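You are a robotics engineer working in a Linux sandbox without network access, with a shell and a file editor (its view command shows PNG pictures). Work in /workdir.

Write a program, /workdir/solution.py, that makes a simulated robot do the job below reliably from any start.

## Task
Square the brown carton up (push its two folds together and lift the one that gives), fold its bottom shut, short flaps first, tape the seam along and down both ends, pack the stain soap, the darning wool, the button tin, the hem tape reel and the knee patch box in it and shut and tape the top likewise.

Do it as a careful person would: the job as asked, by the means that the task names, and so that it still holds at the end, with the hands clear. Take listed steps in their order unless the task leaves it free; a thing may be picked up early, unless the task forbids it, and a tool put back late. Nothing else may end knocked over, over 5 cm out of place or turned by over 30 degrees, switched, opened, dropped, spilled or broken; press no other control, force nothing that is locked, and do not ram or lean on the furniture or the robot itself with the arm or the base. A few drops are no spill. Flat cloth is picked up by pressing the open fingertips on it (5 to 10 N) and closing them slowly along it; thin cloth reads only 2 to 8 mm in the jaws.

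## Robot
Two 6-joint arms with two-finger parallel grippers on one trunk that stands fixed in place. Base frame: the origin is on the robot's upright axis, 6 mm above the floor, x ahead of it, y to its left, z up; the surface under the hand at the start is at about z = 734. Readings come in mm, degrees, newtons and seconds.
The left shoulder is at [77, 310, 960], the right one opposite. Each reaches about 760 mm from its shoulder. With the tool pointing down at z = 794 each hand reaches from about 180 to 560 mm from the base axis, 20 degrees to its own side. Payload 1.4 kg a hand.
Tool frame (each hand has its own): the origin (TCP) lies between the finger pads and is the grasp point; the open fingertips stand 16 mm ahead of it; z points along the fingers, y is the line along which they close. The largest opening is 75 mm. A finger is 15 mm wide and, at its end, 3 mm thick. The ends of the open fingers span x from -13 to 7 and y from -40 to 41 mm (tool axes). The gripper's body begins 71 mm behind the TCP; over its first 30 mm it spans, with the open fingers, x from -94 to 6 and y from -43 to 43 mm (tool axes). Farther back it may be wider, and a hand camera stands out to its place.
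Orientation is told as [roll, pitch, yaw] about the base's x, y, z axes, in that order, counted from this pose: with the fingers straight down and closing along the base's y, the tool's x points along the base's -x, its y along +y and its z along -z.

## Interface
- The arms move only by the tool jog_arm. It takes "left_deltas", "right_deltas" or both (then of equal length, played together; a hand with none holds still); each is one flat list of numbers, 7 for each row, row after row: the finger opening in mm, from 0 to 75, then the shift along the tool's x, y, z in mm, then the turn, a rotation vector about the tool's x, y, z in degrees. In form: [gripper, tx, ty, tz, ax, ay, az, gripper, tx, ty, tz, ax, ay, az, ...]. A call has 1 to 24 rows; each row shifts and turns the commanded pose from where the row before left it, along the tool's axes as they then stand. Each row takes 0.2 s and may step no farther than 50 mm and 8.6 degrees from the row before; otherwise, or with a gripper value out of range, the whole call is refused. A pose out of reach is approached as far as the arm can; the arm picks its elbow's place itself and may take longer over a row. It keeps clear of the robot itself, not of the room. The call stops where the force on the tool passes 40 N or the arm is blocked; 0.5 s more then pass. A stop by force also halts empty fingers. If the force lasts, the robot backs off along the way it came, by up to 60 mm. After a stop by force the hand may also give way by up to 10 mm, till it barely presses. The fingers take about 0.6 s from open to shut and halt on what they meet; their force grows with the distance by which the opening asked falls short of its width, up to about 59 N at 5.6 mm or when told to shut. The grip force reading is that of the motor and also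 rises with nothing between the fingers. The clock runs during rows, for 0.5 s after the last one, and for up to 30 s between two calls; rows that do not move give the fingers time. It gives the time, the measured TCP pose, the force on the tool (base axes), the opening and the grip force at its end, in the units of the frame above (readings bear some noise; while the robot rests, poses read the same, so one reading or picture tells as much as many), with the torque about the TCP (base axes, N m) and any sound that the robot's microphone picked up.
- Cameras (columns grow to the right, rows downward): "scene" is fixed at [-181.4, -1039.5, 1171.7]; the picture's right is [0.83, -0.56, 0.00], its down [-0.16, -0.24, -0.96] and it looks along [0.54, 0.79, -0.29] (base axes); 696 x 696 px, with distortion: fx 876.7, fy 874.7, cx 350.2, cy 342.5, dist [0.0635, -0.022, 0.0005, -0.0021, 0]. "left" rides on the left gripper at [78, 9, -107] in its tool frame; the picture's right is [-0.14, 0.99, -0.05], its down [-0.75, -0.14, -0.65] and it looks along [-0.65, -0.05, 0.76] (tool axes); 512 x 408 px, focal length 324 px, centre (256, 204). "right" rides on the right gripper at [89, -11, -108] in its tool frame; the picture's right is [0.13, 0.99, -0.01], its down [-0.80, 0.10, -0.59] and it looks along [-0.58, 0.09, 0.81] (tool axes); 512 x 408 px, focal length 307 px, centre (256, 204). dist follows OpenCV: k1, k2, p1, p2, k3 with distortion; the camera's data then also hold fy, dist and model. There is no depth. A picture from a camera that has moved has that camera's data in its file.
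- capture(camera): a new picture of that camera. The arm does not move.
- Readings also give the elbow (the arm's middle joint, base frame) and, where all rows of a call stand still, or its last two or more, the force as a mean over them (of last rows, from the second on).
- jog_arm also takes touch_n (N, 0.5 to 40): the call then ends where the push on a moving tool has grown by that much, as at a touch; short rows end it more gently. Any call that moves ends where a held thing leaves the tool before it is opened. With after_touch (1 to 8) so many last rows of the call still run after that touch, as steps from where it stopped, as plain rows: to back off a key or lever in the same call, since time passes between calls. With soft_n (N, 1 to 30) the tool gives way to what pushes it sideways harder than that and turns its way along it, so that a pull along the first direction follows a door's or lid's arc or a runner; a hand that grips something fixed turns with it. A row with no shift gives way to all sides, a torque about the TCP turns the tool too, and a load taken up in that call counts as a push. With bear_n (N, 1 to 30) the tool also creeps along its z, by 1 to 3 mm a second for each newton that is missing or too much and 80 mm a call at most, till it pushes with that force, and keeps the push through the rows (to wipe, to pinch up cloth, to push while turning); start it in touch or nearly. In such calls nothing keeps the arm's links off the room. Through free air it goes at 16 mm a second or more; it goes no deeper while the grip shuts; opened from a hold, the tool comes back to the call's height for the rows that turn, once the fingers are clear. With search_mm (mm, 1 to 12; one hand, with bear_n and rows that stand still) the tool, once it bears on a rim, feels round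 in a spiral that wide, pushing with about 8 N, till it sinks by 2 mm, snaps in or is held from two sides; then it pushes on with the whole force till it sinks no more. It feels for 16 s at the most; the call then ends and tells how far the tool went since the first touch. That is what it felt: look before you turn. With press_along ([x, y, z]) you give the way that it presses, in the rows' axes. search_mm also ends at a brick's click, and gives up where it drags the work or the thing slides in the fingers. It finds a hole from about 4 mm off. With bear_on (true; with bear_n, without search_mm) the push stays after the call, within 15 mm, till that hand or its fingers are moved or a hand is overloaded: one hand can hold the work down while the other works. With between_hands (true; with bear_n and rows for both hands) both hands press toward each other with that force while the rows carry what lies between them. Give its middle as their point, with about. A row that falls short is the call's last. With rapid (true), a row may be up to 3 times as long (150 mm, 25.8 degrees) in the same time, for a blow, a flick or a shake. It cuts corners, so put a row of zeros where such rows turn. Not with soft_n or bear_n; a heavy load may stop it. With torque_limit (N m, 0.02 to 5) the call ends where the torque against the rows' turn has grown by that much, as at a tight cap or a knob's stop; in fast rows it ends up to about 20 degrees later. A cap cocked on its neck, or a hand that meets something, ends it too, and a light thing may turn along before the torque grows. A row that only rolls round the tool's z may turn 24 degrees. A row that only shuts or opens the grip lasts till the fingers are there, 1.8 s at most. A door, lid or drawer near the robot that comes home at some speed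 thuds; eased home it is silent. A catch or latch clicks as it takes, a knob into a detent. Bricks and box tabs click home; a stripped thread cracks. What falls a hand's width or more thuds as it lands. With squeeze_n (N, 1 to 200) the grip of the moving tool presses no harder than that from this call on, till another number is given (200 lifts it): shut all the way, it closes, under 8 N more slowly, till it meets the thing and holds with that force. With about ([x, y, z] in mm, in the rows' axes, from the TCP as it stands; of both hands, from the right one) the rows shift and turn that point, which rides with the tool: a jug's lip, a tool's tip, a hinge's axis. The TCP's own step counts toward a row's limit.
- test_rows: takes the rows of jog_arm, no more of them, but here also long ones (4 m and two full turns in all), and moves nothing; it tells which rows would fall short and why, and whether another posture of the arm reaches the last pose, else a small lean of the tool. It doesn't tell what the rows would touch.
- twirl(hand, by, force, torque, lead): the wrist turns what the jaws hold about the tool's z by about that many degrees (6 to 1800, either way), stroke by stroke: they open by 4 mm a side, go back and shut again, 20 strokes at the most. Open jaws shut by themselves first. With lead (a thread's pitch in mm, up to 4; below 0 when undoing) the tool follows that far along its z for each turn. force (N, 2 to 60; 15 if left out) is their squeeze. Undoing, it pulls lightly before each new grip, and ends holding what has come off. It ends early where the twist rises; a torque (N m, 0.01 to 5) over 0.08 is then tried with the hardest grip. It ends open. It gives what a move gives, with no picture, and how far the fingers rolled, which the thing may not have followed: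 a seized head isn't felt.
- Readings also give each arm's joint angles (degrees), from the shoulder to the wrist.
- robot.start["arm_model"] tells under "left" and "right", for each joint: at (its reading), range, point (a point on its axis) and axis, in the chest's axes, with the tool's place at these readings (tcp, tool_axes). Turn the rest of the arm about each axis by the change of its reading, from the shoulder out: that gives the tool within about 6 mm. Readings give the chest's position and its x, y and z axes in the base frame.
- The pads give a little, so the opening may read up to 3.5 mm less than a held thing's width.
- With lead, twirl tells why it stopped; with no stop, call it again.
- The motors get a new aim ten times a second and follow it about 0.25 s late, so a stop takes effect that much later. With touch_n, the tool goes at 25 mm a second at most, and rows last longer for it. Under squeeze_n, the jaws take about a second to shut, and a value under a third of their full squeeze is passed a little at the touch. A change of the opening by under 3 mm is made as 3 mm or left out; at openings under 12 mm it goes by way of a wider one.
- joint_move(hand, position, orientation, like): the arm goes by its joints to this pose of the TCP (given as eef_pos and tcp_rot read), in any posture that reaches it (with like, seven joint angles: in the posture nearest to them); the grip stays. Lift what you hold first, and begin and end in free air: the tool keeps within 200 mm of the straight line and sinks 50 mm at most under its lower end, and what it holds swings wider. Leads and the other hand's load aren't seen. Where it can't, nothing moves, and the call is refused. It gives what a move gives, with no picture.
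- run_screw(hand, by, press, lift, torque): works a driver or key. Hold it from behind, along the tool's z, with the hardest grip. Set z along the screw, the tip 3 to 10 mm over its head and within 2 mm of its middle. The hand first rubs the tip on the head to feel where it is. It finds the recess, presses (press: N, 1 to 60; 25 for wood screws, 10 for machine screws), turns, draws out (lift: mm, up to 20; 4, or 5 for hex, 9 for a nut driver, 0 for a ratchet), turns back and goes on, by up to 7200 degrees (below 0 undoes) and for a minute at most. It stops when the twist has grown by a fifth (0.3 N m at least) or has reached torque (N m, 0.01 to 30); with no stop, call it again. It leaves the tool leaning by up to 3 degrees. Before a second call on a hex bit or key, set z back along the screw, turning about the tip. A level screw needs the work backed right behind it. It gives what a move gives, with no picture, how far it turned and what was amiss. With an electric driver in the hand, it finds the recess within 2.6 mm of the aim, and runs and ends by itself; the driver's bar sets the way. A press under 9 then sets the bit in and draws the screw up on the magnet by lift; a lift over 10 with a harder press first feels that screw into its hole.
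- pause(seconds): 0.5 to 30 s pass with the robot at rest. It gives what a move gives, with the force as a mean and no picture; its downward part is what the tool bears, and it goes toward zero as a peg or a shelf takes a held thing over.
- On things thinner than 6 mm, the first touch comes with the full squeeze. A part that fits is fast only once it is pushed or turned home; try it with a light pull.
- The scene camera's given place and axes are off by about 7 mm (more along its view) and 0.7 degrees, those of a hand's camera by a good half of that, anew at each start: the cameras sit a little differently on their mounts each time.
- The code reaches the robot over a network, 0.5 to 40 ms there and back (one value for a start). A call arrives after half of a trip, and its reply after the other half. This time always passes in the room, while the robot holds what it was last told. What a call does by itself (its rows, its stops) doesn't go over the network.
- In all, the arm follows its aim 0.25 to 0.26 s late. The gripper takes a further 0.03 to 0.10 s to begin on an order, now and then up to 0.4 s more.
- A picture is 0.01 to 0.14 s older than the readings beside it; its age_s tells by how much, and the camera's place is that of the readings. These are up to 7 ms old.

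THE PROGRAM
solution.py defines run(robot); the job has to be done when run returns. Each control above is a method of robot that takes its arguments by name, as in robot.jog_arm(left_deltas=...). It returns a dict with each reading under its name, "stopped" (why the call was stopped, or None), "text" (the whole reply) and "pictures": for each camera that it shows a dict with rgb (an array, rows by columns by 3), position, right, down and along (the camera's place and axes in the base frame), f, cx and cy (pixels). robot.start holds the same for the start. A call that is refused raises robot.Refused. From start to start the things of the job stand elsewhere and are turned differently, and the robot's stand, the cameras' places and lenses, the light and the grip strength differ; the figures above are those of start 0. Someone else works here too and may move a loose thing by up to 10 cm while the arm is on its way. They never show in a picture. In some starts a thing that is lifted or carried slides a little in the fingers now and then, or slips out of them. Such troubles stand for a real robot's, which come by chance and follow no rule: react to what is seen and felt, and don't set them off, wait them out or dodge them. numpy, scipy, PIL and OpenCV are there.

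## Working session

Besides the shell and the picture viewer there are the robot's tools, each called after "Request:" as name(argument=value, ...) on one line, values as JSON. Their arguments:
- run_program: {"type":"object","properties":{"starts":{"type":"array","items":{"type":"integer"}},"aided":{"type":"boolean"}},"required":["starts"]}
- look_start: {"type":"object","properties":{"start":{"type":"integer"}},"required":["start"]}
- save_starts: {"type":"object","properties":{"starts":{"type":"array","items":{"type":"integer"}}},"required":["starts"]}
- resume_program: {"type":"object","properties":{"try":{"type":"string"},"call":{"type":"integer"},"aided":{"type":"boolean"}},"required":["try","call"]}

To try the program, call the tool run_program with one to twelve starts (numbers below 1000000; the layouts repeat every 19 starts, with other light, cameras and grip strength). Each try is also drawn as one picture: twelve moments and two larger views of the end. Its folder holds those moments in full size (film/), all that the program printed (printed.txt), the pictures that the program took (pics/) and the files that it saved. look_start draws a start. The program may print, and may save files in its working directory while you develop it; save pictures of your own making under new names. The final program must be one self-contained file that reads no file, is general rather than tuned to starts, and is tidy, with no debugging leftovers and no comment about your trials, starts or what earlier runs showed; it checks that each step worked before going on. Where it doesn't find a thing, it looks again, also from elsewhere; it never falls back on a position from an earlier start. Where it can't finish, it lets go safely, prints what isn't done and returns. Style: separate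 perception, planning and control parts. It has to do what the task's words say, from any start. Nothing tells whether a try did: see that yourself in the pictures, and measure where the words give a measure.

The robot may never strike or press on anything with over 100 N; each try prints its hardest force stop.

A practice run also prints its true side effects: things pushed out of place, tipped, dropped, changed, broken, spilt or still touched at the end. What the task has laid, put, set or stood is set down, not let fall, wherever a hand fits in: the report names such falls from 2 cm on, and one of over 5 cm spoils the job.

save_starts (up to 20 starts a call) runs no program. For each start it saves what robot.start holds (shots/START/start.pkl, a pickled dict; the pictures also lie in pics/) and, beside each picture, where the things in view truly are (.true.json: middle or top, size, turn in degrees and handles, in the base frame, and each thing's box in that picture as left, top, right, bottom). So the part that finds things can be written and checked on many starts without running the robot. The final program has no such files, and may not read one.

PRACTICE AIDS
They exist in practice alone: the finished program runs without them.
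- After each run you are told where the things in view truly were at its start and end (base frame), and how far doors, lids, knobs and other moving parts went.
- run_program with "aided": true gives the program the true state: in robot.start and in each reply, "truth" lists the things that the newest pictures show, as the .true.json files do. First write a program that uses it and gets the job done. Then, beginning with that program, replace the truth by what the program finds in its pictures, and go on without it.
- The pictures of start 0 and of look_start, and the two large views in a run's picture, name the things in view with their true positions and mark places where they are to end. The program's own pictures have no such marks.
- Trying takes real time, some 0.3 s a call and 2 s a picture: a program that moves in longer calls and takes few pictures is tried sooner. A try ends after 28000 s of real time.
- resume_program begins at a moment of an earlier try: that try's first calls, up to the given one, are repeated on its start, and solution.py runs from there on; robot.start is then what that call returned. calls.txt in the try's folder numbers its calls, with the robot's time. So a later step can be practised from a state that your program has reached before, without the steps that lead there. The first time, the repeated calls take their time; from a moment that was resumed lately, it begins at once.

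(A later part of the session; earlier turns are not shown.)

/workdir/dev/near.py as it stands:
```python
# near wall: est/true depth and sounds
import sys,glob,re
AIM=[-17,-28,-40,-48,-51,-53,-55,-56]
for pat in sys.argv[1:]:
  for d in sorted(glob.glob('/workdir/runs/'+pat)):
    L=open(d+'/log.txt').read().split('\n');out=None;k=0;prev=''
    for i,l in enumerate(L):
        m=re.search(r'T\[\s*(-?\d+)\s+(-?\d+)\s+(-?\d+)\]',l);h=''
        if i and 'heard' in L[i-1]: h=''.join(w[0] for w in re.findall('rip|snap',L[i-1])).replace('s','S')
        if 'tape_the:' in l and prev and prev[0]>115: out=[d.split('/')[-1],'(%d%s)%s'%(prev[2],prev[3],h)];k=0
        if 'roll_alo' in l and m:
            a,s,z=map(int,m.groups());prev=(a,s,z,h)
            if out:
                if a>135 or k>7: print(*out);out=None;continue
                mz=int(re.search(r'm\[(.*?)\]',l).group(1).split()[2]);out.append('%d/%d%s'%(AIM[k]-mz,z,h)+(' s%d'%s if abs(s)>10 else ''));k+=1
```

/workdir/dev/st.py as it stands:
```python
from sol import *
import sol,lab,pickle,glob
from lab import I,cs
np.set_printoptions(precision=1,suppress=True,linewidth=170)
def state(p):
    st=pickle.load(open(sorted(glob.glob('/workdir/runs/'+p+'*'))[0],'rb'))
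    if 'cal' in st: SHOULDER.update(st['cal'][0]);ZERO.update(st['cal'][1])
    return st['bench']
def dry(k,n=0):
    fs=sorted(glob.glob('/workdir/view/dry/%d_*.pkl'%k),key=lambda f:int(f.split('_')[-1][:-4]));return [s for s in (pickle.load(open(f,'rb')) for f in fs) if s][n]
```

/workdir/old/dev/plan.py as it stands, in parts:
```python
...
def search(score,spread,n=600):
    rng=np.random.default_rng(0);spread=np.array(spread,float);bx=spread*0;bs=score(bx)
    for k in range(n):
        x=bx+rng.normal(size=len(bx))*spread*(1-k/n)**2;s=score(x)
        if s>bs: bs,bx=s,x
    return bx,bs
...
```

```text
truly, at the end (base frame, mm): brown carton middle [469.0, -235.0, 792.0], turned -175.0 degrees; brown carton right top flap middle [386.0, -164.0, 839.0], turned to 90.5 degrees (shut 90.0, open 0.0); brown carton front top flap middle [466.0, -197.0, 843.0], turned to 90.3 degrees (shut 90.0, open 0.0); brown carton right wall middle [348.0, -168.0, 792.0], turned to 87.5 degrees (shut 90.0, open 0.0); red tape gun middle [435.0, -580.0, 769.0], turned -6.0 degrees; brown carton back top flap middle [453.0, -121.0, 843.0], turned to 90.3 degrees (shut 90.0, open 0.0); brown carton left top flap middle [533.0, -154.0, 838.0], turned to 92.0 degrees (shut 90.0, open 0.0); goods board middle [486.0, 111.0, 743.0], turned -70.0 degrees; brown carton front bottom flap middle [466.0, -197.0, 742.0], turned to 90.0 degrees (shut 90.0, open 0.0)
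truly, parts that move: brown carton back bottom flap turns from 90 (shut) to 0 (open) degrees: 0 at the start, -10 to 90.4 on the way, 90 at the end; brown carton front bottom flap turns from 90 (shut) to 0 (open) degrees: 0 at the start, -2.6 to 90.4 on the way, 90 at the end; brown carton left bottom flap turns from 90 (shut) to 0 (open) degrees: 0 at the start, 0 to 155.5 on the way, 89.7 at the end; brown carton right bottom flap turns from 90 (shut) to 0 (open) degrees: -0 at the start, -0 to 152.9 on the way, 89.7 at the end; brown carton back wall turns from 90 (shut) to 0 (open) degrees: 178 at the start, 45 to 178 on the way, 92.5 at the end; brown carton left wall turns from 90 (shut) to 0 (open) degrees: 2 at the start, 2 to 135 on the way, 87.5 at the end; brown carton right wall turns from 90 (shut) to 0 (open) degrees: 2 at the start, 2 to 135 on the way, 87.5 at the end; brown carton back top flap turns from 90 (shut) to 0 (open) degrees: 0 at the start, -1.2 to 90.4 on the way, 90.3 at the end
912 The carton is packed and sealed.

start 221: the program ran to its end; ended at 1872 s after 909 calls; force stops 0; side effects: none; picture: runs/113_start221/film.png
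truly, at the start (base frame, mm): stain soap middle [471.0, 104.0, 756.0], turned 63.0 degrees; brown carton inside top [458.0, -116.0, 814.0], turned -72.0 degrees; darning wool middle [544.0, 156.0, 762.0], turned -100.0 degrees; button tin middle [365.0, 136.0, 755.0], turned 44.0 degrees; hem tape reel middle [462.0, 220.0, 756.0], turned -154.0 degrees; knee patch box middle [366.0, 221.0, 753.0], turned -150.0 degrees; brown carton left bottom flap middle [409.0, -95.0, 744.0], turned to 0.0 degrees (shut 90.0, open 0.0); brown carton front bottom flap middle [416.0, -130.0, 737.0], turned to 0.0 degrees (shut 90.0, open 0.0); brown carton left wall middle [490.0, -69.0, 744.0], turned to 2.0 degrees (shut 90.0, open 0.0); brown carton back bottom flap middle [462.0, -272.0, 746.0], turned to 0.0 degrees (shut 90.0, open 0.0); brown carton right bottom flap middle [476.0, -305.0, 740.0], turned to -0.0 degrees (shut 90.0, open 0.0); brown carton back wall middle [547.0, -245.0, 746.0], turned to 178.0 degrees (shut 90.0, open 0.0); brown carton left top flap middle [571.0, -43.0, 744.0], turned to 0.0 degrees (shut 90.0, open 0.0); brown carton front top flap middle [585.0, -75.0, 737.0], turned to 0.0 degrees (shut 90.0, open 0.0); brown carton right wall middle [557.0, -279.0, 740.0], turned to 2.0 degrees (shut 90.0, open 0.0); goods board middle [460.0, 156.0, 739.0], turned -99.0 degrees
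truly, at the end (base frame, mm): brown carton middle [479.0, -108.0, 788.0], turned 0.0 degrees; brown carton left top flap middle [408.0, -184.0, 835.0], turned to 90.0 degrees (shut 90.0, open 0.0); brown carton back top flap middle [485.0, -223.0, 838.0], turned to 90.3 degrees (shut 90.0, open 0.0); brown carton left wall middle [370.0, -186.0, 788.0], turned to 87.6 degrees (shut 90.0, open 0.0); brown carton back wall middle [486.0, -262.0, 788.0], turned to 92.4 degrees (shut 90.0, open 0.0); brown carton front top flap middle [479.0, -146.0, 838.0], turned to 90.3 degrees (shut 90.0, open 0.0); goods board middle [459.0, 159.0, 739.0], turned -98.0 degrees; red tape gun middle [490.0, -549.0, 765.0], turned 16.0 degrees; brown carton back bottom flap middle [485.0, -223.0, 737.0], turned to 90.0 degrees (shut 90.0, open 0.0)
truly, parts that move: brown carton left bottom flap turns from 90 (shut) to 0 (open) degrees: 0 at the start, 0 to 152.2 on the way, 89.7 at the end; brown carton front bottom flap turns from 90 (shut) to 0 (open) degrees: 0 at the start, -1.4 to 90.4 on the way, 90 at the end; brown carton left wall turns from 90 (shut) to 0 (open) degrees: 2 at the start, 2 to 135 on the way, 87.6 at the end; brown carton back bottom flap turns from 90 (shut) to 0 (open) degrees: 0 at the start, -10.3 to 90.4 on the way, 90 at the end; brown carton right bottom flap turns from 90 (shut) to 0 (open) degrees: -0 at the start, -0 to 149.6 on the way, 89.7 at the end; brown carton back wall turns from 90 (shut) to 0 (open) degrees: 178 at the start, 45 to 178 on the way, 92.4 at the end; brown carton left top flap turns from 90 (shut) to 0 (open) degrees: 0 at the start, 0 to 148.4 on the way, 90 at the end; brown carton front top flap turns from 90 (shut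) to 0 (open) degrees: 0 at the start, -1.4 to 90.3 on the way, 90.3 at the end
307 Setback: the gun does not sit well in the fingers.
907 The carton is packed and sealed.

start 222: the program ran to its end; ended at 1853 s after 887 calls; force stops 0; side effects: none; picture: runs/113_start222/film.png
truly, at the start (base frame, mm): brown carton middle [501.0, -140.0, 734.0], turned -72.0 degrees; stain soap middle [518.0, 117.0, 752.0], turned 118.0 degrees; brown carton inside top [458.0, -154.0, 811.0], turned -72.0 degrees; darning wool middle [416.0, 173.0, 758.0], turned -49.0 degrees; button tin middle [398.0, 89.0, 752.0], turned 53.0 degrees; hem tape reel middle [505.0, 210.0, 752.0], turned -48.0 degrees; knee patch box middle [599.0, 148.0, 749.0], turned 113.0 degrees; brown carton left bottom flap middle [409.0, -132.0, 741.0], turned to 0.0 degrees (shut 90.0, open 0.0); brown carton front bottom flap middle [416.0, -167.0, 734.0], turned to 0.0 degrees (shut 90.0, open 0.0); brown carton left wall middle [490.0, -107.0, 741.0], turned to 2.0 degrees (shut 90.0, open 0.0); brown carton back bottom flap middle [462.0, -310.0, 743.0], turned to 0.0 degrees (shut 90.0, open 0.0); brown carton right bottom flap middle [476.0, -342.0, 737.0], turned to -0.0 degrees (shut 90.0, open 0.0); brown carton back wall middle [546.0, -283.0, 743.0], turned to 178.0 degrees (shut 90.0, open 0.0); brown carton left top flap middle [571.0, -81.0, 741.0], turned to 0.0 degrees (shut 90.0, open 0.0); brown carton front top flap middle [585.0, -113.0, 734.0], turned to 0.0 degrees (shut 90.0, open 0.0); brown carton back top flap middle [631.0, -256.0, 743.0], turned to 0.0 degrees (shut 90.0, open 0.0)
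truly, at the end (base frame, mm): brown carton middle [473.0, -99.0, 785.0], turned 1.0 degrees; brown carton left top flap middle [403.0, -176.0, 831.0], turned to 90.3 degrees (shut 90.0, open 0.0); brown carton back top flap middle [480.0, -214.0, 835.0], turned to 90.3 degrees (shut 90.0, open 0.0); brown carton left wall middle [365.0, -178.0, 785.0], turned to 88.3 degrees (shut 90.0, open 0.0); brown carton back wall middle [481.0, -252.0, 785.0], turned to 91.7 degrees (shut 90.0, open 0.0); brown carton front top flap middle [474.0, -137.0, 835.0], turned to 90.3 degrees (shut 90.0, open 0.0); red tape gun middle [526.0, -519.0, 761.0], turned 6.0 degrees; brown carton back bottom flap middle [480.0, -214.0, 734.0], turned to 90.0 degrees (shut 90.0, open 0.0); goods board middle [512.0, 144.0, 735.0], turned -86.0 degrees
truly, parts that move: brown carton left bottom flap turns from 90 (shut) to 0 (open) degrees: 0 at the start, -0.4 to 151.8 on the way, 89.7 at the end; brown carton front bottom flap turns from 90 (shut) to 0 (open) degrees: 0 at the start, -2 to 90.4 on the way, 90 at the end; brown carton left wall turns from 90 (shut) to 0 (open) degrees: 2 at the start, 2 to 135 on the way, 88.3 at the end; brown carton back bottom flap turns from 90 (shut) to 0 (open) degrees: 0 at the start, -15.1 to 90.4 on the way, 90 at the end; brown carton right bottom flap turns from 90 (shut) to 0 (open) degrees: -0 at the start, -0 to 150.6 on the way, 89.7 at the end; brown carton back wall turns from 90 (shut) to 0 (open) degrees: 178 at the start, 45 to 178 on the way, 91.7 at the end; brown carton left top flap turns from 90 (shut) to 0 (open) degrees: 0 at the start, 0 to 150.2 on the way, 90.3 at the end; brown carton front top flap turns from 90 (shut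) to 0 (open) degrees: 0 at the start, -0.9 to 90.3 on the way, 90.3 at the end
885 The carton is packed and sealed.

start 223: the program ran to its end; ended at 1900 s after 882 calls; force stops 0; side effects: none; picture: runs/113_start223/film.png
truly, at the start (base frame, mm): stain soap middle [427.0, 4.0, 765.0], turned -117.0 degrees; brown carton inside top [408.0, -238.0, 823.0], turned -97.0 degrees; darning wool middle [366.0, 94.0, 771.0], turned 21.0 degrees; button tin middle [332.0, 18.0, 764.0], turned 147.0 degrees; hem tape reel middle [457.0, 77.0, 765.0], turned 128.0 degrees; knee patch box middle [536.0, -22.0, 762.0], turned -85.0 degrees; brown carton left bottom flap middle [372.0, -198.0, 753.0], turned to 0.0 degrees (shut 90.0, open 0.0); brown carton front bottom flap middle [364.0, -232.0, 747.0], turned to 0.0 degrees (shut 90.0, open 0.0); brown carton back bottom flap middle [344.0, -381.0, 756.0], turned to 0.0 degrees (shut 90.0, open 0.0); brown carton left wall middle [456.0, -209.0, 753.0], turned to 2.0 degrees (shut 90.0, open 0.0); brown carton right bottom flap middle [344.0, -416.0, 749.0], turned to -0.0 degrees (shut 90.0, open 0.0); brown carton back wall middle [433.0, -392.0, 756.0], turned to 178.0 degrees (shut 90.0, open 0.0); brown carton right wall middle [428.0, -427.0, 749.0], turned to 2.0 degrees (shut 90.0, open 0.0); brown carton left top flap middle [541.0, -220.0, 753.0], turned to 0.0 degrees (shut 90.0, open 0.0); brown carton front top flap middle [540.0, -255.0, 747.0], turned to 0.0 degrees (shut 90.0, open 0.0); brown carton back top flap middle [521.0, -404.0, 756.0], turned to 0.0 degrees (shut 90.0, open 0.0)
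truly, at the end (base frame, mm): brown carton middle [475.0, -274.0, 797.0], turned 176.0 degrees; brown carton right top flap middle [404.0, -191.0, 844.0], turned to 90.2 degrees (shut 90.0, open 0.0); brown carton front top flap middle [478.0, -236.0, 848.0], turned to 90.3 degrees (shut 90.0, open 0.0); brown carton right wall middle [366.0, -190.0, 797.0], turned to 87.4 degrees (shut 90.0, open 0.0); brown carton back top flap middle [476.0, -158.0, 848.0], turned to 90.3 degrees (shut 90.0, open 0.0); red tape gun middle [339.0, -638.0, 774.0], turned -15.0 degrees; brown carton front bottom flap middle [478.0, -236.0, 747.0], turned to 90.0 degrees (shut 90.0, open 0.0)
truly, parts that move: brown carton left bottom flap turns from 90 (shut) to 0 (open) degrees: 0 at the start, -0.3 to 153.1 on the way, 89.7 at the end; brown carton front bottom flap turns from 90 (shut) to 0 (open) degrees: 0 at the start, -2.9 to 90.4 on the way, 90 at the end; brown carton back bottom flap turns from 90 (shut) to 0 (open) degrees: 0 at the start, -17.5 to 90.4 on the way, 90 at the end; brown carton left wall turns from 90 (shut) to 0 (open) degrees: 2 at the start, 2 to 135 on the way, 87.4 at the end; brown carton right bottom flap turns from 90 (shut) to 0 (open) degrees: -0 at the start, -0 to 151.7 on the way, 89.7 at the end; brown carton back wall turns from 90 (shut) to 0 (open) degrees: 178 at the start, 45 to 178 on the way, 92.6 at the end; brown carton right wall turns from 90 (shut) to 0 (open) degrees: 2 at the start, 2 to 135 on the way, 87.4 at the end; brown carton left top flap turns from 90 (shut) to 0 (open) degrees: 0 at the start, -2.8 to 147.8 on the way, 90.1 at the end
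880 The carton is packed and sealed.

start 224: the program ran to its end; ended at 2013 s after 987 calls; force stops 0; side effects: none; picture: runs/113_start224/film.png
truly, at the start (base frame, mm): brown carton middle [484.0, -26.0, 739.0], turned -86.0 degrees; stain soap middle [343.0, 260.0, 757.0], turned 78.0 degrees; brown carton inside top [440.0, -29.0, 816.0], turned -86.0 degrees; darning wool middle [426.0, 162.0, 763.0], turned -152.0 degrees; button tin middle [346.0, 158.0, 757.0], turned -164.0 degrees; hem tape reel middle [425.0, 247.0, 757.0], turned 105.0 degrees; knee patch box middle [516.0, 197.0, 754.0], turned -19.0 degrees; goods board middle [433.0, 205.0, 740.0], turned -84.0 degrees; brown carton left bottom flap middle [397.0, 3.0, 746.0], turned to 0.0 degrees (shut 90.0, open 0.0); brown carton front bottom flap middle [396.0, -33.0, 739.0], turned to 0.0 degrees (shut 90.0, open 0.0); brown carton back bottom flap middle [407.0, -182.0, 748.0], turned to 0.0 degrees (shut 90.0, open 0.0); brown carton left wall middle [481.0, 9.0, 746.0], turned to 2.0 degrees (shut 90.0, open 0.0); brown carton right bottom flap middle [414.0, -217.0, 742.0], turned to -0.0 degrees (shut 90.0, open 0.0); brown carton left top flap middle [566.0, 16.0, 746.0], turned to 0.0 degrees (shut 90.0, open 0.0); brown carton back wall middle [496.0, -175.0, 748.0], turned to 178.0 degrees (shut 90.0, open 0.0); brown carton right wall middle [498.0, -211.0, 742.0], turned to 2.0 degrees (shut 90.0, open 0.0)
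truly, at the end (base frame, mm): brown carton middle [460.0, -101.0, 790.0], turned 1.0 degrees; brown carton left top flap middle [391.0, -177.0, 837.0], turned to 90.1 degrees (shut 90.0, open 0.0); brown carton back top flap middle [468.0, -216.0, 840.0], turned to 90.3 degrees (shut 90.0, open 0.0); brown carton left wall middle [353.0, -180.0, 790.0], turned to 87.4 degrees (shut 90.0, open 0.0); goods board middle [433.0, 205.0, 740.0], turned -84.0 degrees; brown carton back wall middle [469.0, -254.0, 790.0], turned to 92.6 degrees (shut 90.0, open 0.0); brown carton front top flap middle [460.0, -139.0, 840.0], turned to 90.3 degrees (shut 90.0, open 0.0); red tape gun middle [543.0, -471.0, 766.0], turned 3.0 degrees; brown carton back bottom flap middle [468.0, -216.0, 739.0], turned to 90.0 degrees (shut 90.0, open 0.0)
truly, parts that move: brown carton left bottom flap turns from 90 (shut) to 0 (open) degrees: 0 at the start, 0 to 153.4 on the way, 89.7 at the end; brown carton front bottom flap turns from 90 (shut) to 0 (open) degrees: 0 at the start, -3.9 to 90.4 on the way, 90 at the end; brown carton back bottom flap turns from 90 (shut) to 0 (open) degrees: 0 at the start, -9.7 to 90.4 on the way, 90 at the end; brown carton left wall turns from 90 (shut) to 0 (open) degrees: 2 at the start, 2 to 135 on the way, 87.4 at the end; brown carton right bottom flap turns from 90 (shut) to 0 (open) degrees: -0 at the start, -0 to 151.4 on the way, 89.7 at the end; brown carton left top flap turns from 90 (shut) to 0 (open) degrees: 0 at the start, 0 to 150.3 on the way, 90.1 at the end; brown carton back wall turns from 90 (shut) to 0 (open) degrees: 178 at the start, 45 to 178 on the way, 92.6 at the end; brown carton right wall turns from 90 (shut) to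 0 (open) degrees: 2 at the start, 2 to 135 on the way, 87.4 at the end
433 Setback: a move was cut short (stopped in row 1 (left hand): the held thing left the tool; the commanded pose is now the measured one).
460 Setback: a move was cut short (stopped in row 7 (left hand): the held thing left the tool; the commanded pose is now the measured one).
553 Setback: the fingers missed the darning wool.
985 The carton is packed and sealed.

start 225: the program ran to its end; ended at 1854 s after 883 calls; force stops 0; side effects: none; picture: runs/113_start225/film.png
truly, at the start (base frame, mm): stain soap middle [485.0, 70.0, 754.0], turned -114.0 degrees; brown carton inside top [470.0, -192.0, 812.0], turned -62.0 degrees; darning wool middle [406.0, 144.0, 760.0], turned -109.0 degrees; button tin middle [380.0, 80.0, 753.0], turned 62.0 degrees; hem tape reel middle [519.0, 144.0, 754.0], turned 68.0 degrees; knee patch box middle [599.0, 106.0, 751.0], turned 24.0 degrees; brown carton left bottom flap middle [417.0, -180.0, 742.0], turned to 0.0 degrees (shut 90.0, open 0.0); brown carton front bottom flap middle [431.0, -213.0, 736.0], turned to 0.0 degrees (shut 90.0, open 0.0); brown carton left wall middle [492.0, -139.0, 742.0], turned to 2.0 degrees (shut 90.0, open 0.0); brown carton left top flap middle [567.0, -99.0, 742.0], turned to 0.0 degrees (shut 90.0, open 0.0); brown carton back bottom flap middle [502.0, -344.0, 745.0], turned to 0.0 degrees (shut 90.0, open 0.0); brown carton front top flap middle [587.0, -128.0, 736.0], turned to 0.0 degrees (shut 90.0, open 0.0); brown carton back wall middle [580.0, -302.0, 745.0], turned to 178.0 degrees (shut 90.0, open 0.0); brown carton right bottom flap middle [522.0, -373.0, 738.0], turned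 to -0.0 degrees (shut 90.0, open 0.0); brown carton right wall middle [597.0, -333.0, 738.0], turned to 2.0 degrees (shut 90.0, open 0.0); brown carton back top flap middle [658.0, -260.0, 745.0], turned to 0.0 degrees (shut 90.0, open 0.0)
truly, at the end (base frame, mm): brown carton middle [489.0, -112.0, 786.0], turned 0.0 degrees; brown carton left top flap middle [418.0, -186.0, 833.0], turned to 90.4 degrees (shut 90.0, open 0.0); brown carton back top flap middle [495.0, -227.0, 837.0], turned to 90.3 degrees (shut 90.0, open 0.0); brown carton left wall middle [380.0, -188.0, 786.0], turned to 87.5 degrees (shut 90.0, open 0.0); brown carton back wall middle [495.0, -265.0, 786.0], turned to 92.5 degrees (shut 90.0, open 0.0); red tape gun middle [442.0, -529.0, 763.0], turned -31.0 degrees; brown carton front top flap middle [489.0, -150.0, 837.0], turned to 90.3 degrees (shut 90.0, open 0.0); brown carton back bottom flap middle [495.0, -227.0, 736.0], turned to 90.0 degrees (shut 90.0, open 0.0); goods board middle [497.0, 118.0, 737.0], turned -91.0 degrees
truly, parts that move: brown carton left bottom flap turns from 90 (shut) to 0 (open) degrees: 0 at the start, 0 to 151.2 on the way, 89.7 at the end; brown carton front bottom flap turns from 90 (shut) to 0 (open) degrees: 0 at the start, -3.2 to 90.4 on the way, 90 at the end; brown carton left wall turns from 90 (shut) to 0 (open) degrees: 2 at the start, 2 to 135 on the way, 87.5 at the end; brown carton left top flap turns from 90 (shut) to 0 (open) degrees: 0 at the start, 0 to 151 on the way, 90.4 at the end; brown carton back bottom flap turns from 90 (shut) to 0 (open) degrees: 0 at the start, -9.9 to 90.3 on the way, 90 at the end; brown carton front top flap turns from 90 (shut) to 0 (open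) degrees: 0 at the start, -0.9 to 90.4 on the way, 90.3 at the end; brown carton back wall turns from 90 (shut) to 0 (open) degrees: 178 at the start, 45 to 178 on the way, 92.5 at the end; brown carton right bottom flap turns from 90 (shut) to 0 (open) degrees: -0 at the start, -0 to 150.1 on the way, 89.7 at the end
881 The carton is packed and sealed.
```

```bash
cd /workdir; cat > dev/show <<'E'
#!/bin/bash
# dev/show RUN_startN from to
awk -v a=$2 -v b=$3 '{n=($1=="MARK"||$1=="#")?$2:$1; if(n+0>0)c=n+0; if(c>=a&&c<=b)print}' /workdir/runs/$1/log.txt | sed -E 's/ t0 sq/ sq/; s/ sim.*//; s/ \([0-9.]+s\)//' | cut -c1-${4:-170}
E
chmod +x dev/show; dev/show 113_start215 300 308; echo; dev/show 113_start215 338 377 260
```

```text
300 == find_carton C[464 -176 869] y174 t1 sq88 u[89 53 92 47] 
      true C[466 -175 874] y174 sq87 u[91 52 92 50]
301 park:51 R[292 -404 1063] m[1 0 1] F[0 0 0] g74
302 go:48 L[469 -175 994] m[-3 -1 -2] F[0 0 1] g73
303 hold_the:115 C[466 -175 874] y174 sq87 u[91 52 92 52] L[468 -175 969] m[-3 -1 -2] F[0 -1 -1] g73
304 hold_the:118 C[467 -174 874] y174 sq87 u[91 90 92 90] L[471 -178 941] m[-6 2 -20] F[1 -2 -17] g22
305 hold_the:119 L[470 -178 943] m[-5 2 -22] F[2 -2 -22] g22
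306 go:48 R[512 -405 906] m[1 0 1] F[0 0 0] g74
307 == find_thing [557 -443 772] y10 
      true [561 -442 777] y9
308 go:48 R[522 -467 833] m[2 0 4] F[0 0 0] g55

  # 338 ['heard: rip']
338 roll_alo:99 R[528 -183 932] m[4 -2 1] F[-4 -1 -4] g22 held[0 2 5] T[-66 0 12] lean 34 yaw 1 roll -0
339 roll_alo:99 R[529 -183 933] m[4 -2 0] F[-1 0 -5] g22 held[0 2 4] T[-65 0 11] lean 34 yaw 2 roll -0
340 tape_the:153 L[472 -179 938] m[-7 4 -17] F[0 -1 -8] g22
  # 341 ['left hand out of reach, approached as far as the arm can: row 1 (row 1: the arm would meet the other arm; short by 17.0 mm and 3.0 degrees)']
342 tape_the:154 L[467 -176 936] m[0 0 0] F[0 0 0] g22
343 back_off:70 L[424 -142 963] m[12 -9 23] F[1 -1 4] g22
344 back_off:70 R[464 -157 1164] m[-1 0 0] F[0 0 4] g22 held[0 2 4]
345 == find_held [493 -181 1150] y-13 
      true [498 -180 1149] y-12 was [498 -182 1145] y-13
  # 346 ['heard: snap']
347 go:48 R[525 -466 828] m[4 2 5] F[0 1 7] g22 held[10 6 4]
348 lay_down:36 R[522 -466 783] m[7 2 6] F[0 1 6] g22 held[11 6 5]
349 lay_down:38 R[532 -470 754] m[-3 6 -1] F[1 1 6] g22 held[11 6 4]
350 lay_down:40 R[533 -471 753] m[-5 7 0] F[0 1 -2] g22 held[11 6 6]
351 lay_down:47 R[532 -470 753] m[-4 7 1] F[0 1 2] g22 held[11 6 6]
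352 lay_down:49 R[532 -470 753] m[-4 7 0] F[0 1 1] g55
353 lay_down:50 R[528 -468 832] m[0 4 1] F[0 1 0] g55
!! Setback: a move was cut short (out of reach).
354 back_off:66 L[414 -124 944] m[10 -16 17] F[3 -3 1] g22
355 back_off:70 L[374 -112 982] m[11 -8 21] F[3 -2 3] g22
356 park:51 L[316 327 1105] m[-2 -2 -21] F[5 -1 -1] g22
357 go:48 R[318 -255 1071] m[0 0 0] F[1 0 -1] g74
358 go:48 L[312 40 1106] m[-1 0 -2] F[3 -3 1] g75
360 == find_carton C[465 -175 868] y174 t1 sq88 u[89 88 90 89] 
      true C[467 -174 874] y174 sq87 u[91 90 92 90]
MARK 360 tape_the_seam
361 park:51 R[293 -405 1063] m[0 0 1] F[0 0 0] g74
362 go:48 C[464 -181 874] y176 sq87 u[91 90 92 90] L[458 -160 938] m[7 -15 10] F[1 -2 1] g35
364 == still_there C[470 -187 872] y177 t3 sq88 u[89 88 90 89] 
      true C[464 -181 874] y176 sq87 u[91 90 92 90]
365 back_off:66 C[464 -182 874] y176 sq87 u[91 90 92 90] L[455 -161 938] m[3 1 0] F[1 0 -1] g35
366 back_off:70 L[398 -146 945] m[13 -11 31] F[2 -1 4] g35
368 park:51 L[316 326 1105] m[-2 -1 -21] F[5 -1 -1] g35
369 go:48 R[323 -261 1067] m[-1 0 -1] F[0 0 0] g74
370 go:48 L[311 40 1103] m[0 1 0] F[3 -3 0] g75
372 == find_carton C[462 -183 868] y176 t1 sq88 u[89 88 90 89] 
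      true C[464 -182 874] y176 sq87 u[91 90 92 90]
373 park:51 R[293 -405 1064] m[0 0 0] F[0 0 0] g74
374 go:48 C[460 -188 874] y179 sq87 u[91 90 92 90] L[456 -168 938] m[7 -16 10] F[1 -1 1] g35
375 hold_the:115 C[460 -190 874] y179 sq87 u[91 90 92 90] l[0 3 1 0] L[465 -168 938] m[-2 -16 -15] F[1 -2 -3] g35
!! Setback: the fingers did not get onto the long flaps.
376 back_off:66 L[459 -164 938] m[6 -4 0] F[2 -1 -3] g35
377 back_off:70 L[402 -156 944] m[14 -12 29] F[2 -2 3] g35
```

```bash
cd /workdir && python3 dev/near.py '113_*'
```

```text
113_start214 (-18) -22/-23r -31/-34 -43/-44r -51/-52 -52/-53S
113_start214 (-19) -21/-23r -32/-34 -42/-43r -53/-54 -53/-54SrS
113_start216 (-21) -24/-26r -32/-33 -45/-46r -49/-52 -50/-54S
113_start216 (-19) -21/-22r -31/-32 -44/-46r -49/-50 -51/-53SrSrSrS
113_start217 (-26) -19/-28r -29/-38 -42/-49r -51/-59 -52/-61S -37/-43
113_start217 (-17) -17/-21 -28/-33 -40/-46 -49/-54 -55/-60SrS
113_start218 (-20) -23/-24r -32/-35 -45/-45r -49/-50 -49/-52S
113_start218 (-19) -23/-23r -33/-34 -43/-42r -50/-50 -53/-54SrSrSrSr -54/-56 -47/-49
113_start218 (-15) -21/-21r -30/-31 -45/-45r -52/-53 -55/-55SrS
113_start219 (-20) -22/-24 -35/-36r -43/-44r -51/-52 -51/-54S
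113_start219 (-16) -20/-20r -30/-29 -41/-40r -49/-49 -51/-52S
113_start220 (-18) -23/-23r -32/-31 -42/-41r -51/-50 -50/-51S
113_start220 (-14) -19/-16r -30/-27r -41/-38 -51/-50r -54/-52S
113_start221 (-22) -20/-24 -30/-34r -41/-45r -52/-55 -55/-59S
113_start221 (-24) -23/-26r -33/-36 -44/-47r -54/-56Sr -56/-58S
113_start222 (-29) -25/-32r -33/-40 -43/-51r -52/-60 -55/-64S
113_start222 (-23) -21/-26r -31/-36 -44/-48r -53/-57Sr -58/-62S
113_start223 (-19) -21/-23r -31/-34 -46/-45r -52/-53 -53/-58S
113_start223 (-12) -15/-15 -26/-27 -39/-40 -48/-49 -51/-51SrS
113_start224 (-19) -23/-21r -33/-32 -45/-43r -51/-49 -53/-49S
113_start224 (-14) -22/-19r -31/-28 -42/-39 -49/-47r -51/-48S
113_start225 (-25) -25/-30r -36/-41r -45/-52 -53/-59 -55/-60S
113_start225 (-25) -25/-29 -33/-38 -47/-51r -56/-61Sr -56/-59S
```

```bash
cd /workdir && dev/py dev/legs.py 113; dev/tl 113_start217 | tail -19; dev/tl 113_start223 | tail -19
```

```text
861 m[8 -3 0] F[1 4 -10]  T[96 -9 11] lean 46 yaw -1 roll -1 rip']
862 m[9 -4 1] F[2 4 -10]  T[102 -10 11] lean 47 yaw -1 roll -1 
863 m[13 -9 0] F[3 4 -4]  T[111 -11 11] lean 46 yaw -1 roll -2 
864 m[19 -11 7] F[1 0 2]  T[123 -12 4] lean 45 yaw -0 roll -3 
865 m[17 -8 6] F[4 3 -1]  T[120 -8 5] lean 47 yaw -0 roll -2 
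866 m[14 -3 8] F[1 1 2]  T[134 -2 3] lean 47 yaw -0 roll -1 
867 m[18 -3 11] F[4 4 -2]  T[150 -1 -9] lean 46 yaw 0 roll -1 
868 m[15 -2 11] F[5 4 -3]  T[149 0 -20] lean 47 yaw 0 roll -1 
869 m[0 2 1] F[6 3 -2]  T[126 4 -17] lean 50 yaw 1 roll -0 
870 tape_the:166 L[502 -121 862] m[1 8 -11] F[-1 0 -21] g0 
871 m[0 1 0] F[6 2 0]  T[126 4 -21] lean 50 yaw 1 roll -0 
872 m[-1 3 0] F[7 2 -1]  T[127 4 -33] lean 50 yaw -0 roll 1 
873 m[-2 4 0] F[9 4 -3]  T[126 6 -46] lean 49 yaw 1 roll 1 
874 m[-1 6 1] F[9 5 -4]  T[127 7 -54] lean 48 yaw 1 roll 1 
875 m[1 4 4] F[4 0 3]  T[128 2 -60] lean 41 yaw -0 roll 1 snap,rip,
876 m[2 -1 -5] F[6 7 -5]  T[147 -2 -48] lean 41 yaw 1 roll -1 
877 m[1 -3 -2] F[2 3 0]  T[146 -2 9] lean 42 yaw 0 roll -1 
878 m[1 -1 2] F[0 0 4]  T[100 -3 56] lean 42 yaw -0 roll -0 
!! The carton is packed and sealed. 
846 m[14 -4 0] F[4 5 -12]  T[99 -6 12] lean 44 yaw -1 roll -1 rip']
847 m[14 -7 0] F[4 6 -13]  T[106 -9 12] lean 45 yaw -1 roll -2 
848 m[16 -9 2] F[4 4 -3]  T[114 -11 11] lean 45 yaw -0 roll -3 
849 m[19 -8 5] F[5 4 -2]  T[122 -10 8] lean 44 yaw 0 roll -3 
850 m[20 -7 5] F[7 6 -4]  T[124 -8 7] lean 46 yaw -1 roll -2 
851 m[18 -5 7] F[6 6 -4]  T[138 -6 6] lean 46 yaw -0 roll -2 
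852 m[22 -5 11] F[5 5 -3]  T[152 -5 -6] lean 45 yaw 1 roll -2 
853 m[23 -5 12] F[8 7 -7]  T[157 -6 -19] lean 44 yaw 1 roll -2 
854 m[1 7 -1] F[11 8 -8]  T[126 5 -12] lean 50 yaw -0 roll 1 
855 tape_the:166 L[514 -149 857] m[1 8 -12] F[-2 1 -20] g0 
856 m[1 7 -2] F[14 8 -8]  T[126 5 -15] lean 50 yaw -0 roll 1 
857 m[1 8 -2] F[18 11 -13]  T[127 6 -27] lean 50 yaw 0 roll 1 
858 m[0 9 -1] F[15 8 -9]  T[125 7 -40] lean 49 yaw 1 roll 1 
859 m[0 10 0] F[16 9 -10]  T[127 6 -49] lean 48 yaw 0 roll 1 
860 m[0 8 0] F[11 6 -6]  T[126 5 -51] lean 42 yaw 0 roll 1 snap,rip,
861 m[1 5 -4] F[9 10 -9]  T[146 2 -48] lean 41 yaw 0 roll 0 
862 m[1 0 -2] F[3 3 -1]  T[147 -3 12] lean 42 yaw -1 roll -1 
863 m[2 -2 -1] F[1 1 2]  T[103 -4 60] lean 41 yaw -1 roll -1 
!! The carton is packed and sealed. 
```

View /workdir/view/a.png

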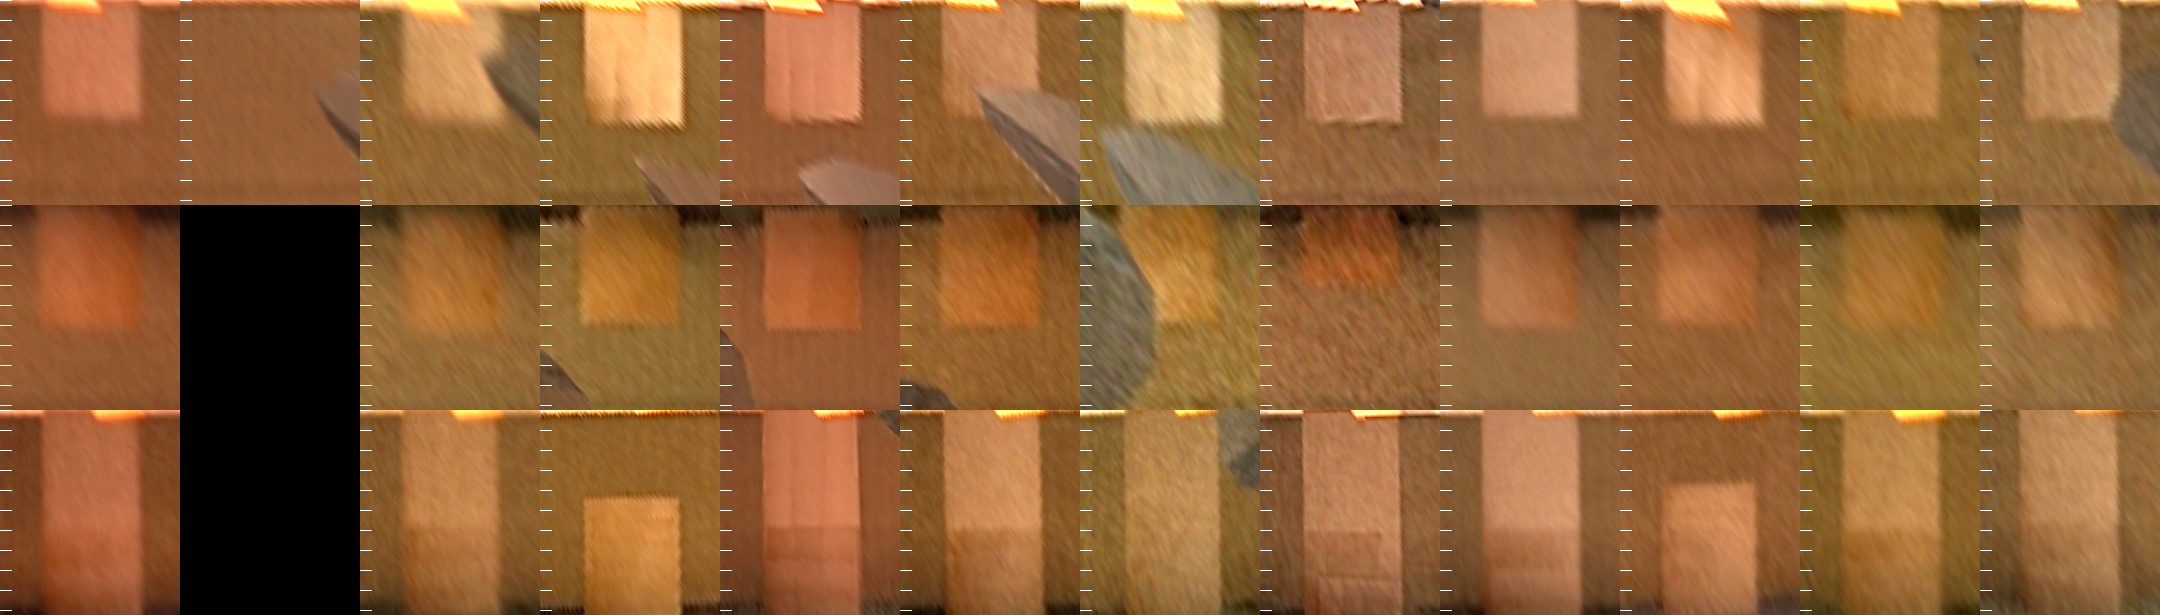

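```bash
cd /workdir; cat > dev/lagrows.py <<'E'
import sys,numpy as np
np.set_printoptions(precision=1,suppress=True,linewidth=200,floatmode='fixed')
A=np.loadtxt('/workdir/runs/%s/lag.txt'%sys.argv[1]);h=int(sys.argv[4]) if len(sys.argv)>4 else 1
for r in A:
    if int(sys.argv[2])<=r[0]<=int(sys.argv[3]) and r[1]==h: print(int(r[0]),'q',r[4:10],'lag',r[10:16],'push',r[22:25])
E
python3 dev/lagrows.py 113_start223 843 863; python3 dev/lagrows.py 113_start217 866 876;  python3 dev/lagrows.py 113_start214 856 864; sed -n 1,30p src/10_arm.py
```

```text
843 q [-11.7 -11.0  45.5  27.1  63.5  77.7] lag [-0.4  2.1  3.3  3.2 -2.9  2.7] push [ -0.5   1.2 -10.9]
844 q [-12.7 -18.4  52.2  27.0  64.1  76.5] lag [-0.6  2.0  3.4  5.5 -2.5  2.2] push [ -0.5   1.3 -10.9]
845 q [-14.1 -24.6  56.4  30.4  65.5  73.9] lag [-0.4  2.1  3.7  5.4 -3.1  2.9] push [ -0.5   1.4 -10.8]
846 q [-14.7 -28.9  58.5  33.2  65.6  73.4] lag [-0.6  2.5  3.7  4.8 -2.8  2.1] push [ -0.5   1.4 -10.8]
847 q [-15.6 -30.8  60.0  34.8  66.7  71.6] lag [-0.3  2.1  3.7  4.6 -3.5  2.8] push [ -0.5   1.5 -10.8]
848 q [-15.9 -32.3  60.8  35.8  67.8  70.5] lag [-0.5  0.1  1.9 -2.6  3.5 -0.5] push [-0.3  1.4 -1.8]
849 q [-16.6 -34.5  61.9  37.8  67.9  69.9] lag [-0.5 -0.2  1.7 -4.5  4.9 -1.6] push [-0.2  1.3 -1.7]
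850 q [-17.1 -36.4  63.3  37.8  68.0  68.7] lag [-0.5  0.2  1.9 -7.3  5.3 -1.1] push [-0.2  1.3 -1.7]
851 q [-18.8 -39.8  64.1  43.8  68.3  65.1] lag [-0.3 -0.2  1.9 -4.8  5.9 -0.9] push [-0.2  1.4 -1.7]
852 q [-20.2 -41.7  66.4  47.6  68.4  61.7] lag [-0.4 -0.3  1.9 -4.4  5.1 -0.8] push [ 0.1  1.4 -2.8]
853 q [-20.5 -41.6  69.3  45.1  68.4  61.3] lag [-0.5  1.4  1.4 -7.1  4.3 -1.4] push [ 1.0  1.4 -3.6]
854 q [-19.7 -39.0  69.3  36.4  67.4  61.6] lag [ 0.8  1.3  1.8 -9.4  2.8  1.0] push [ 4.2  1.2 -3.9]
856 q [-19.6 -38.9  70.0  35.0  67.4  61.8] lag [  0.2   1.5   1.5 -12.6   2.5  -0.6] push [ 6.4  1.2 -4.1]
857 q [-19.8 -38.3  72.7  31.2  67.4  61.7] lag [  0.2   2.4   0.8 -13.1   2.5  -1.1] push [ 6.8  1.2 -4.2]
858 q [-19.2 -34.8  73.7  27.2  66.4  62.3] lag [  0.2   1.7   0.8 -13.9   1.9  -1.1] push [ 7.3  1.1 -4.2]
859 q [-19.0 -32.6  74.4  24.7  66.0  62.8] lag [  0.3   2.0   0.5 -14.0   1.9  -1.1] push [ 7.3  1.2 -4.3]
860 q [-16.4 -26.3  68.0  27.5  63.7  66.8] lag [  0.0   2.2  -3.0 -10.3   2.3  -2.0] push [ 7.3  1.2 -4.3]
861 q [-18.4 -30.6  68.9  35.3  65.3  63.2] lag [-0.0  1.0  1.4 -5.1  5.5 -0.5] push [ 1.7  1.5 -2.0]
862 q [-18.7 -36.8  58.2  52.3  66.6  62.2] lag [-0.3 -0.5 -1.2 -3.2  5.6 -0.5] push [ 1.6  1.5 -2.0]
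863 q [-14.1 -28.0  44.0  49.6  65.1  71.9] lag [ 0.2  0.5 -1.3 -5.6  2.8 -0.2] push [ 1.6  1.5 -2.0]
866 q [-17.4 -41.5  64.7  45.7  71.3  60.5] lag [-0.2 -1.5  0.8 -3.6  4.5  0.6] push [ 0.2  0.8 -1.4]
867 q [-19.1 -44.0  67.0  50.3  71.2  56.6] lag [-0.3 -0.8  0.6 -3.4  4.3  0.2] push [ 0.5  0.9 -2.5]
868 q [-19.5 -43.8  69.9  47.1  71.3  56.0] lag [-0.3  0.8  0.1 -5.1  3.6 -0.4] push [ 1.3  1.0 -3.2]
869 q [-17.6 -42.1  70.3  37.5  70.6  60.3] lag [-0.2  1.0  0.2 -7.2  2.4 -1.5] push [ 4.6  0.9 -3.2]
871 q [-17.6 -41.4  71.0  35.9  70.7  60.5] lag [-0.5  0.5 -0.0 -9.9  2.4 -3.1] push [ 6.9  1.2 -3.6]
872 q [-17.8 -40.0  73.2  32.8  70.6  58.9] lag [ -0.5   0.4  -0.1 -10.5   2.6  -2.3] push [ 7.2  1.4 -3.8]
873 q [-17.3 -37.9  74.6  29.2  69.7  59.7] lag [ -0.3   0.9  -0.2 -11.1   1.7  -1.8] push [ 7.5  1.5 -4.0]
874 q [-17.1 -35.7  75.3  26.7  69.1  60.4] lag [ -0.1   1.0  -0.3 -11.0   1.8  -1.6] push [ 7.3  1.6 -4.2]
875 q [-14.0 -28.4  69.0  28.1  66.5  65.7] lag [-0.5  0.2 -3.2 -7.7  2.1 -2.5] push [ 7.2  1.6 -4.2]
876 q [-16.4 -33.9  69.8  37.5  68.8  61.2] lag [-0.5  0.3  0.7 -3.2  5.0 -0.9] push [0.4 0.7 0.1]
856 q [-21.9 -33.5  63.9  50.3  67.9  47.2] lag [-2.4  0.8 -0.0  3.6  4.0 -7.0] push [-1.6 -2.1 -0.2]
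857 q [-22.4 -31.3  66.0  47.4  67.5  44.9] lag [-2.3  1.0  0.0  0.9  4.0 -6.1] push [-0.2 -1.6 -1.4]
858 q [-21.3 -29.4  66.7  40.5  67.6  48.1] lag [-1.2  0.7 -0.5 -2.4  4.7 -5.1] push [ 1.5 -2.1 -0.3]
860 q [-21.3 -28.5  66.8  39.5  67.6  47.9] lag [-1.3  0.3 -0.3 -5.2  5.7 -6.2] push [ 3.3 -1.7 -0.2]
861 q [-21.3 -26.6  68.8  35.7  67.6  47.8] lag [-1.4  0.2 -0.4 -5.3  6.2 -6.8] push [ 3.6 -1.5 -0.2]
862 q [-21.0 -23.7  69.8  32.3  67.6  47.8] lag [-1.1 -0.1 -0.4 -6.3  4.6 -5.3] push [ 3.9 -1.3 -0.2]
863 q [-20.7 -21.7  70.5  29.7  66.6  48.4] lag [-0.9 -0.1 -0.8 -6.2  4.2 -4.8] push [ 3.9 -1.3 -0.2]
864 q [-17.9 -17.7  63.7  33.7  63.9  53.8] lag [-0.7 -0.4 -2.7 -4.9  4.0 -3.3] push [ 3.8 -1.2 -0.2]
# ============================================================== model: arms

HANDS = ('left', 'right')
OTHER = {'left': 'right', 'right': 'left'}
MOUNTED = {'left': vec(60, 300, 960), 'right': vec(60, -300, 960)}
SHOULDER, ZERO = dict(MOUNTED), {hand: np.zeros(6) for hand in HANDS}       # set by the calibration
LINKS = (((0, 0, 0), 'z'), ((20, 0, 0), 'y'), ((0, 0, 264), 'y'),
         ((245, 0, 60), 'y'), ((74, 0, 0), 'z'), ((0, 0, 0), 'x'))
FLANGE = shift(166.3, 0, -44) @ turn('y', 90)
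LOWEST = vec(-140, -88, -66, -88, -88, -118)
HIGHEST = vec(140, 118, 85, 88, 88, 118)
STIFFNESS = np.radians(vec(80, 80, 80, 10, 10, 10))    # N m for each degree of lag
FRICTION = vec(.45, .45, .45, 1.05, 1, .85)            # lag that overcomes a joint's friction
DRAG = vec(.13, .13, .12, .4, .2, 0)                   # more of that lag for each N m of load
FLEX = vec(0, .03, .02, .35, .25, .3)                  # unread bending, degrees for each N m
PLAY = vec(.18, .15, .15, .06, .18, 0)                 # unread backlash
TIP = vec(-6, 0, 16)                                   # shut fingertips, in the tool frame
BODY = [Block(shift(-28, 0, 660), vec(200, 447, 200)), Block(shift(-40, 0, 1300), vec(60, 40, 500)),
        *(Block(shift(foot - 40 * Z), vec(55, 55, 100), drum=True) for foot in MOUNTED.values())]


def chain(hand, q):
    """Poses of the six joints and of the tool."""
    poses = [shift(SHOULDER[hand])]
    for k, (offset, name) in enumerate(LINKS):
        poses.append(poses[-1] @ shift(offset) @ turn(name, q[..., k] + ZERO[hand][k]))
    return poses[1:] + [poses[-1] @ FLANGE]


def forward(hand, q):
```

```bash
cd /workdir && cat > dev/corner.py <<'E'
# near corner: true roller path (along,up) from the lid's last rips to the wall
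import sys,glob,re
for pat in sys.argv[1:]:
  for d in sorted(glob.glob('/workdir/runs/'+pat)):
    L=open(d+'/log.txt').read().split('\n');out=[];on=False
    for i,l in enumerate(L):
        m=re.search(r'T\[\s*(-?\d+)\s+(-?\d+)\s+(-?\d+)\]',l);h=''
        if i and 'heard' in L[i-1]: h=''.join(w[0] for w in re.findall('rip|snap',L[i-1])).replace('s','S')
        if 'roll_alo' in l and m:
            a,s,z=map(int,m.groups())
            if abs(a)<40: on=True;out=[d.split('_start')[-1]]
            if on and a>80: out.append('%d,%d%s'%(a,z,h)+('(%d)'%s if abs(s)>9 else ''))
            if on and z<-36: print(*out);on=False
E
python3 dev/corner.py '113_*' '110_*'
```

```text
214 87,11 94,12r 98,12 108,11 109,12 130,3 140,-3 140,-12 126,-18 126,-23r 128,-34 126,-44r
214 89,11r 93,12 100,11r 107,11 112,12 132,5(-10) 140,-2 140,-16 127,-19 128,-23r 128,-34 126,-43r
216 87,11 92,12r 98,11 105,11 109,11 133,-4 144,-12 139,-21 126,-21 127,-26r 126,-33 126,-46r
216 89,11 95,12r 100,11 109,11 112,11 133,3 143,-6 142,-15 126,-19 126,-22r 126,-32 127,-46r
217 85,12 94,10r 100,12 105,12 106,12 136,-8 143,-13 143,-27 126,-26 126,-28r 126,-38
217 84,11r 96,11r 102,11(-10) 111,11(-11) 123,4(-12) 120,5 134,3 150,-9 149,-20 126,-17 126,-21 127,-33 126,-46
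218 86,12 94,11r 98,12 106,11 106,11 134,-7 146,-12 138,-19 126,-20 125,-24r 127,-35 127,-45r
218 82,12r 92,11 98,12r 108,11 117,9(-11) 135,3 142,-4 135,-12 125,-19 127,-23r 127,-34 125,-42r
218 88,12r 96,11r 102,11 122,5(-12) 124,1(-11) 124,11 141,-3 139,-14 126,-15 127,-21r 127,-31 125,-45r
219 85,12 89,12r 96,11 102,12 108,11 131,4(-11) 137,-1 144,-16 126,-20 126,-24 125,-36r 127,-44r
219 88,12r 93,12 103,10r 111,11 127,0(-10) 129,7 145,-5 143,-14 126,-16 126,-20r 125,-29 124,-40r
220 86,11 91,11r 97,12 104,12 107,12 132,0 140,-7 135,-12 126,-18 127,-23r 126,-31 125,-41r
220 89,11r 94,12 102,12 125,4(-13) 122,5(-11) 135,3 148,-4 148,-15 126,-14 126,-16r 126,-27r 125,-38
221 88,11 93,11r 105,12(-10) 107,13(-12) 128,4(-13) 137,-1 140,-14 126,-22 125,-24 126,-34r 124,-45r
221 89,10 94,11 101,11r 103,12 128,2 141,-6 137,-13 126,-24 126,-26r 127,-36 127,-47r
222 81,12r 86,12 95,11r 103,12(-10) 107,11 131,-1(-10) 144,-12 139,-21 125,-29 126,-32r 125,-40
222 81,12r 86,12 92,12 98,11r 106,12 135,2(-12) 140,-7 136,-17 126,-23 126,-26r 126,-36 126,-48r
223 81,11r 91,12 98,12r 108,11(-10) 113,12(-10) 122,4(-12) 136,-1 151,-17 148,-26 124,-19 126,-23r 126,-34 126,-45r
223 85,12r 99,12r 106,12 114,11(-11) 122,8(-10) 124,7 138,6 152,-6 157,-19 126,-12 126,-15 127,-27 125,-40
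224 81,11r 90,11r 99,11 104,12 107,11 109,12 128,6 138,-2 136,-11 127,-19 126,-21r 126,-32 127,-43r
224 81,11r 96,11r 99,12 106,11 110,11 113,11 129,6 140,-3 138,-13 125,-14 126,-19r 125,-28 125,-39
225 89,11 93,12r 99,12 105,12 108,12(-13) 133,-1(-11) 144,-10 138,-18 126,-25 125,-30r 125,-41r
225 86,11r(-12) 92,11(-13) 97,10r(-13) 104,11(-12) 108,10(-13) 133,0(-16) 139,-5(-12) 135,-14 126,-25 128,-29 126,-38
206 88,12r 95,12 99,12 106,13(-10) 109,12 134,1 147,-12 145,-22 126,-24 126,-27r 126,-39
206 81,11r 87,12 94,12 103,12r 109,10 124,7 135,-4 131,-14 125,-21 125,-26r 125,-34 125,-46r
209 87,11 91,11r 94,11 103,11 105,12 128,3 138,-6 140,-15 125,-23 126,-29 126,-38
209 84,12r 93,12 95,12r 108,11 109,12 128,4 145,-7 143,-16 127,-19 127,-21 126,-32r 125,-47
212 83,11 91,11 107,12r(-11) 108,12(-10) 131,3 140,-8 140,-19 125,-23 126,-27r 126,-37
212 81,11r 84,12 90,11 99,12r 104,11 132,-1 135,-3 137,-17 126,-23 125,-25r 125,-36 125,-49r
```

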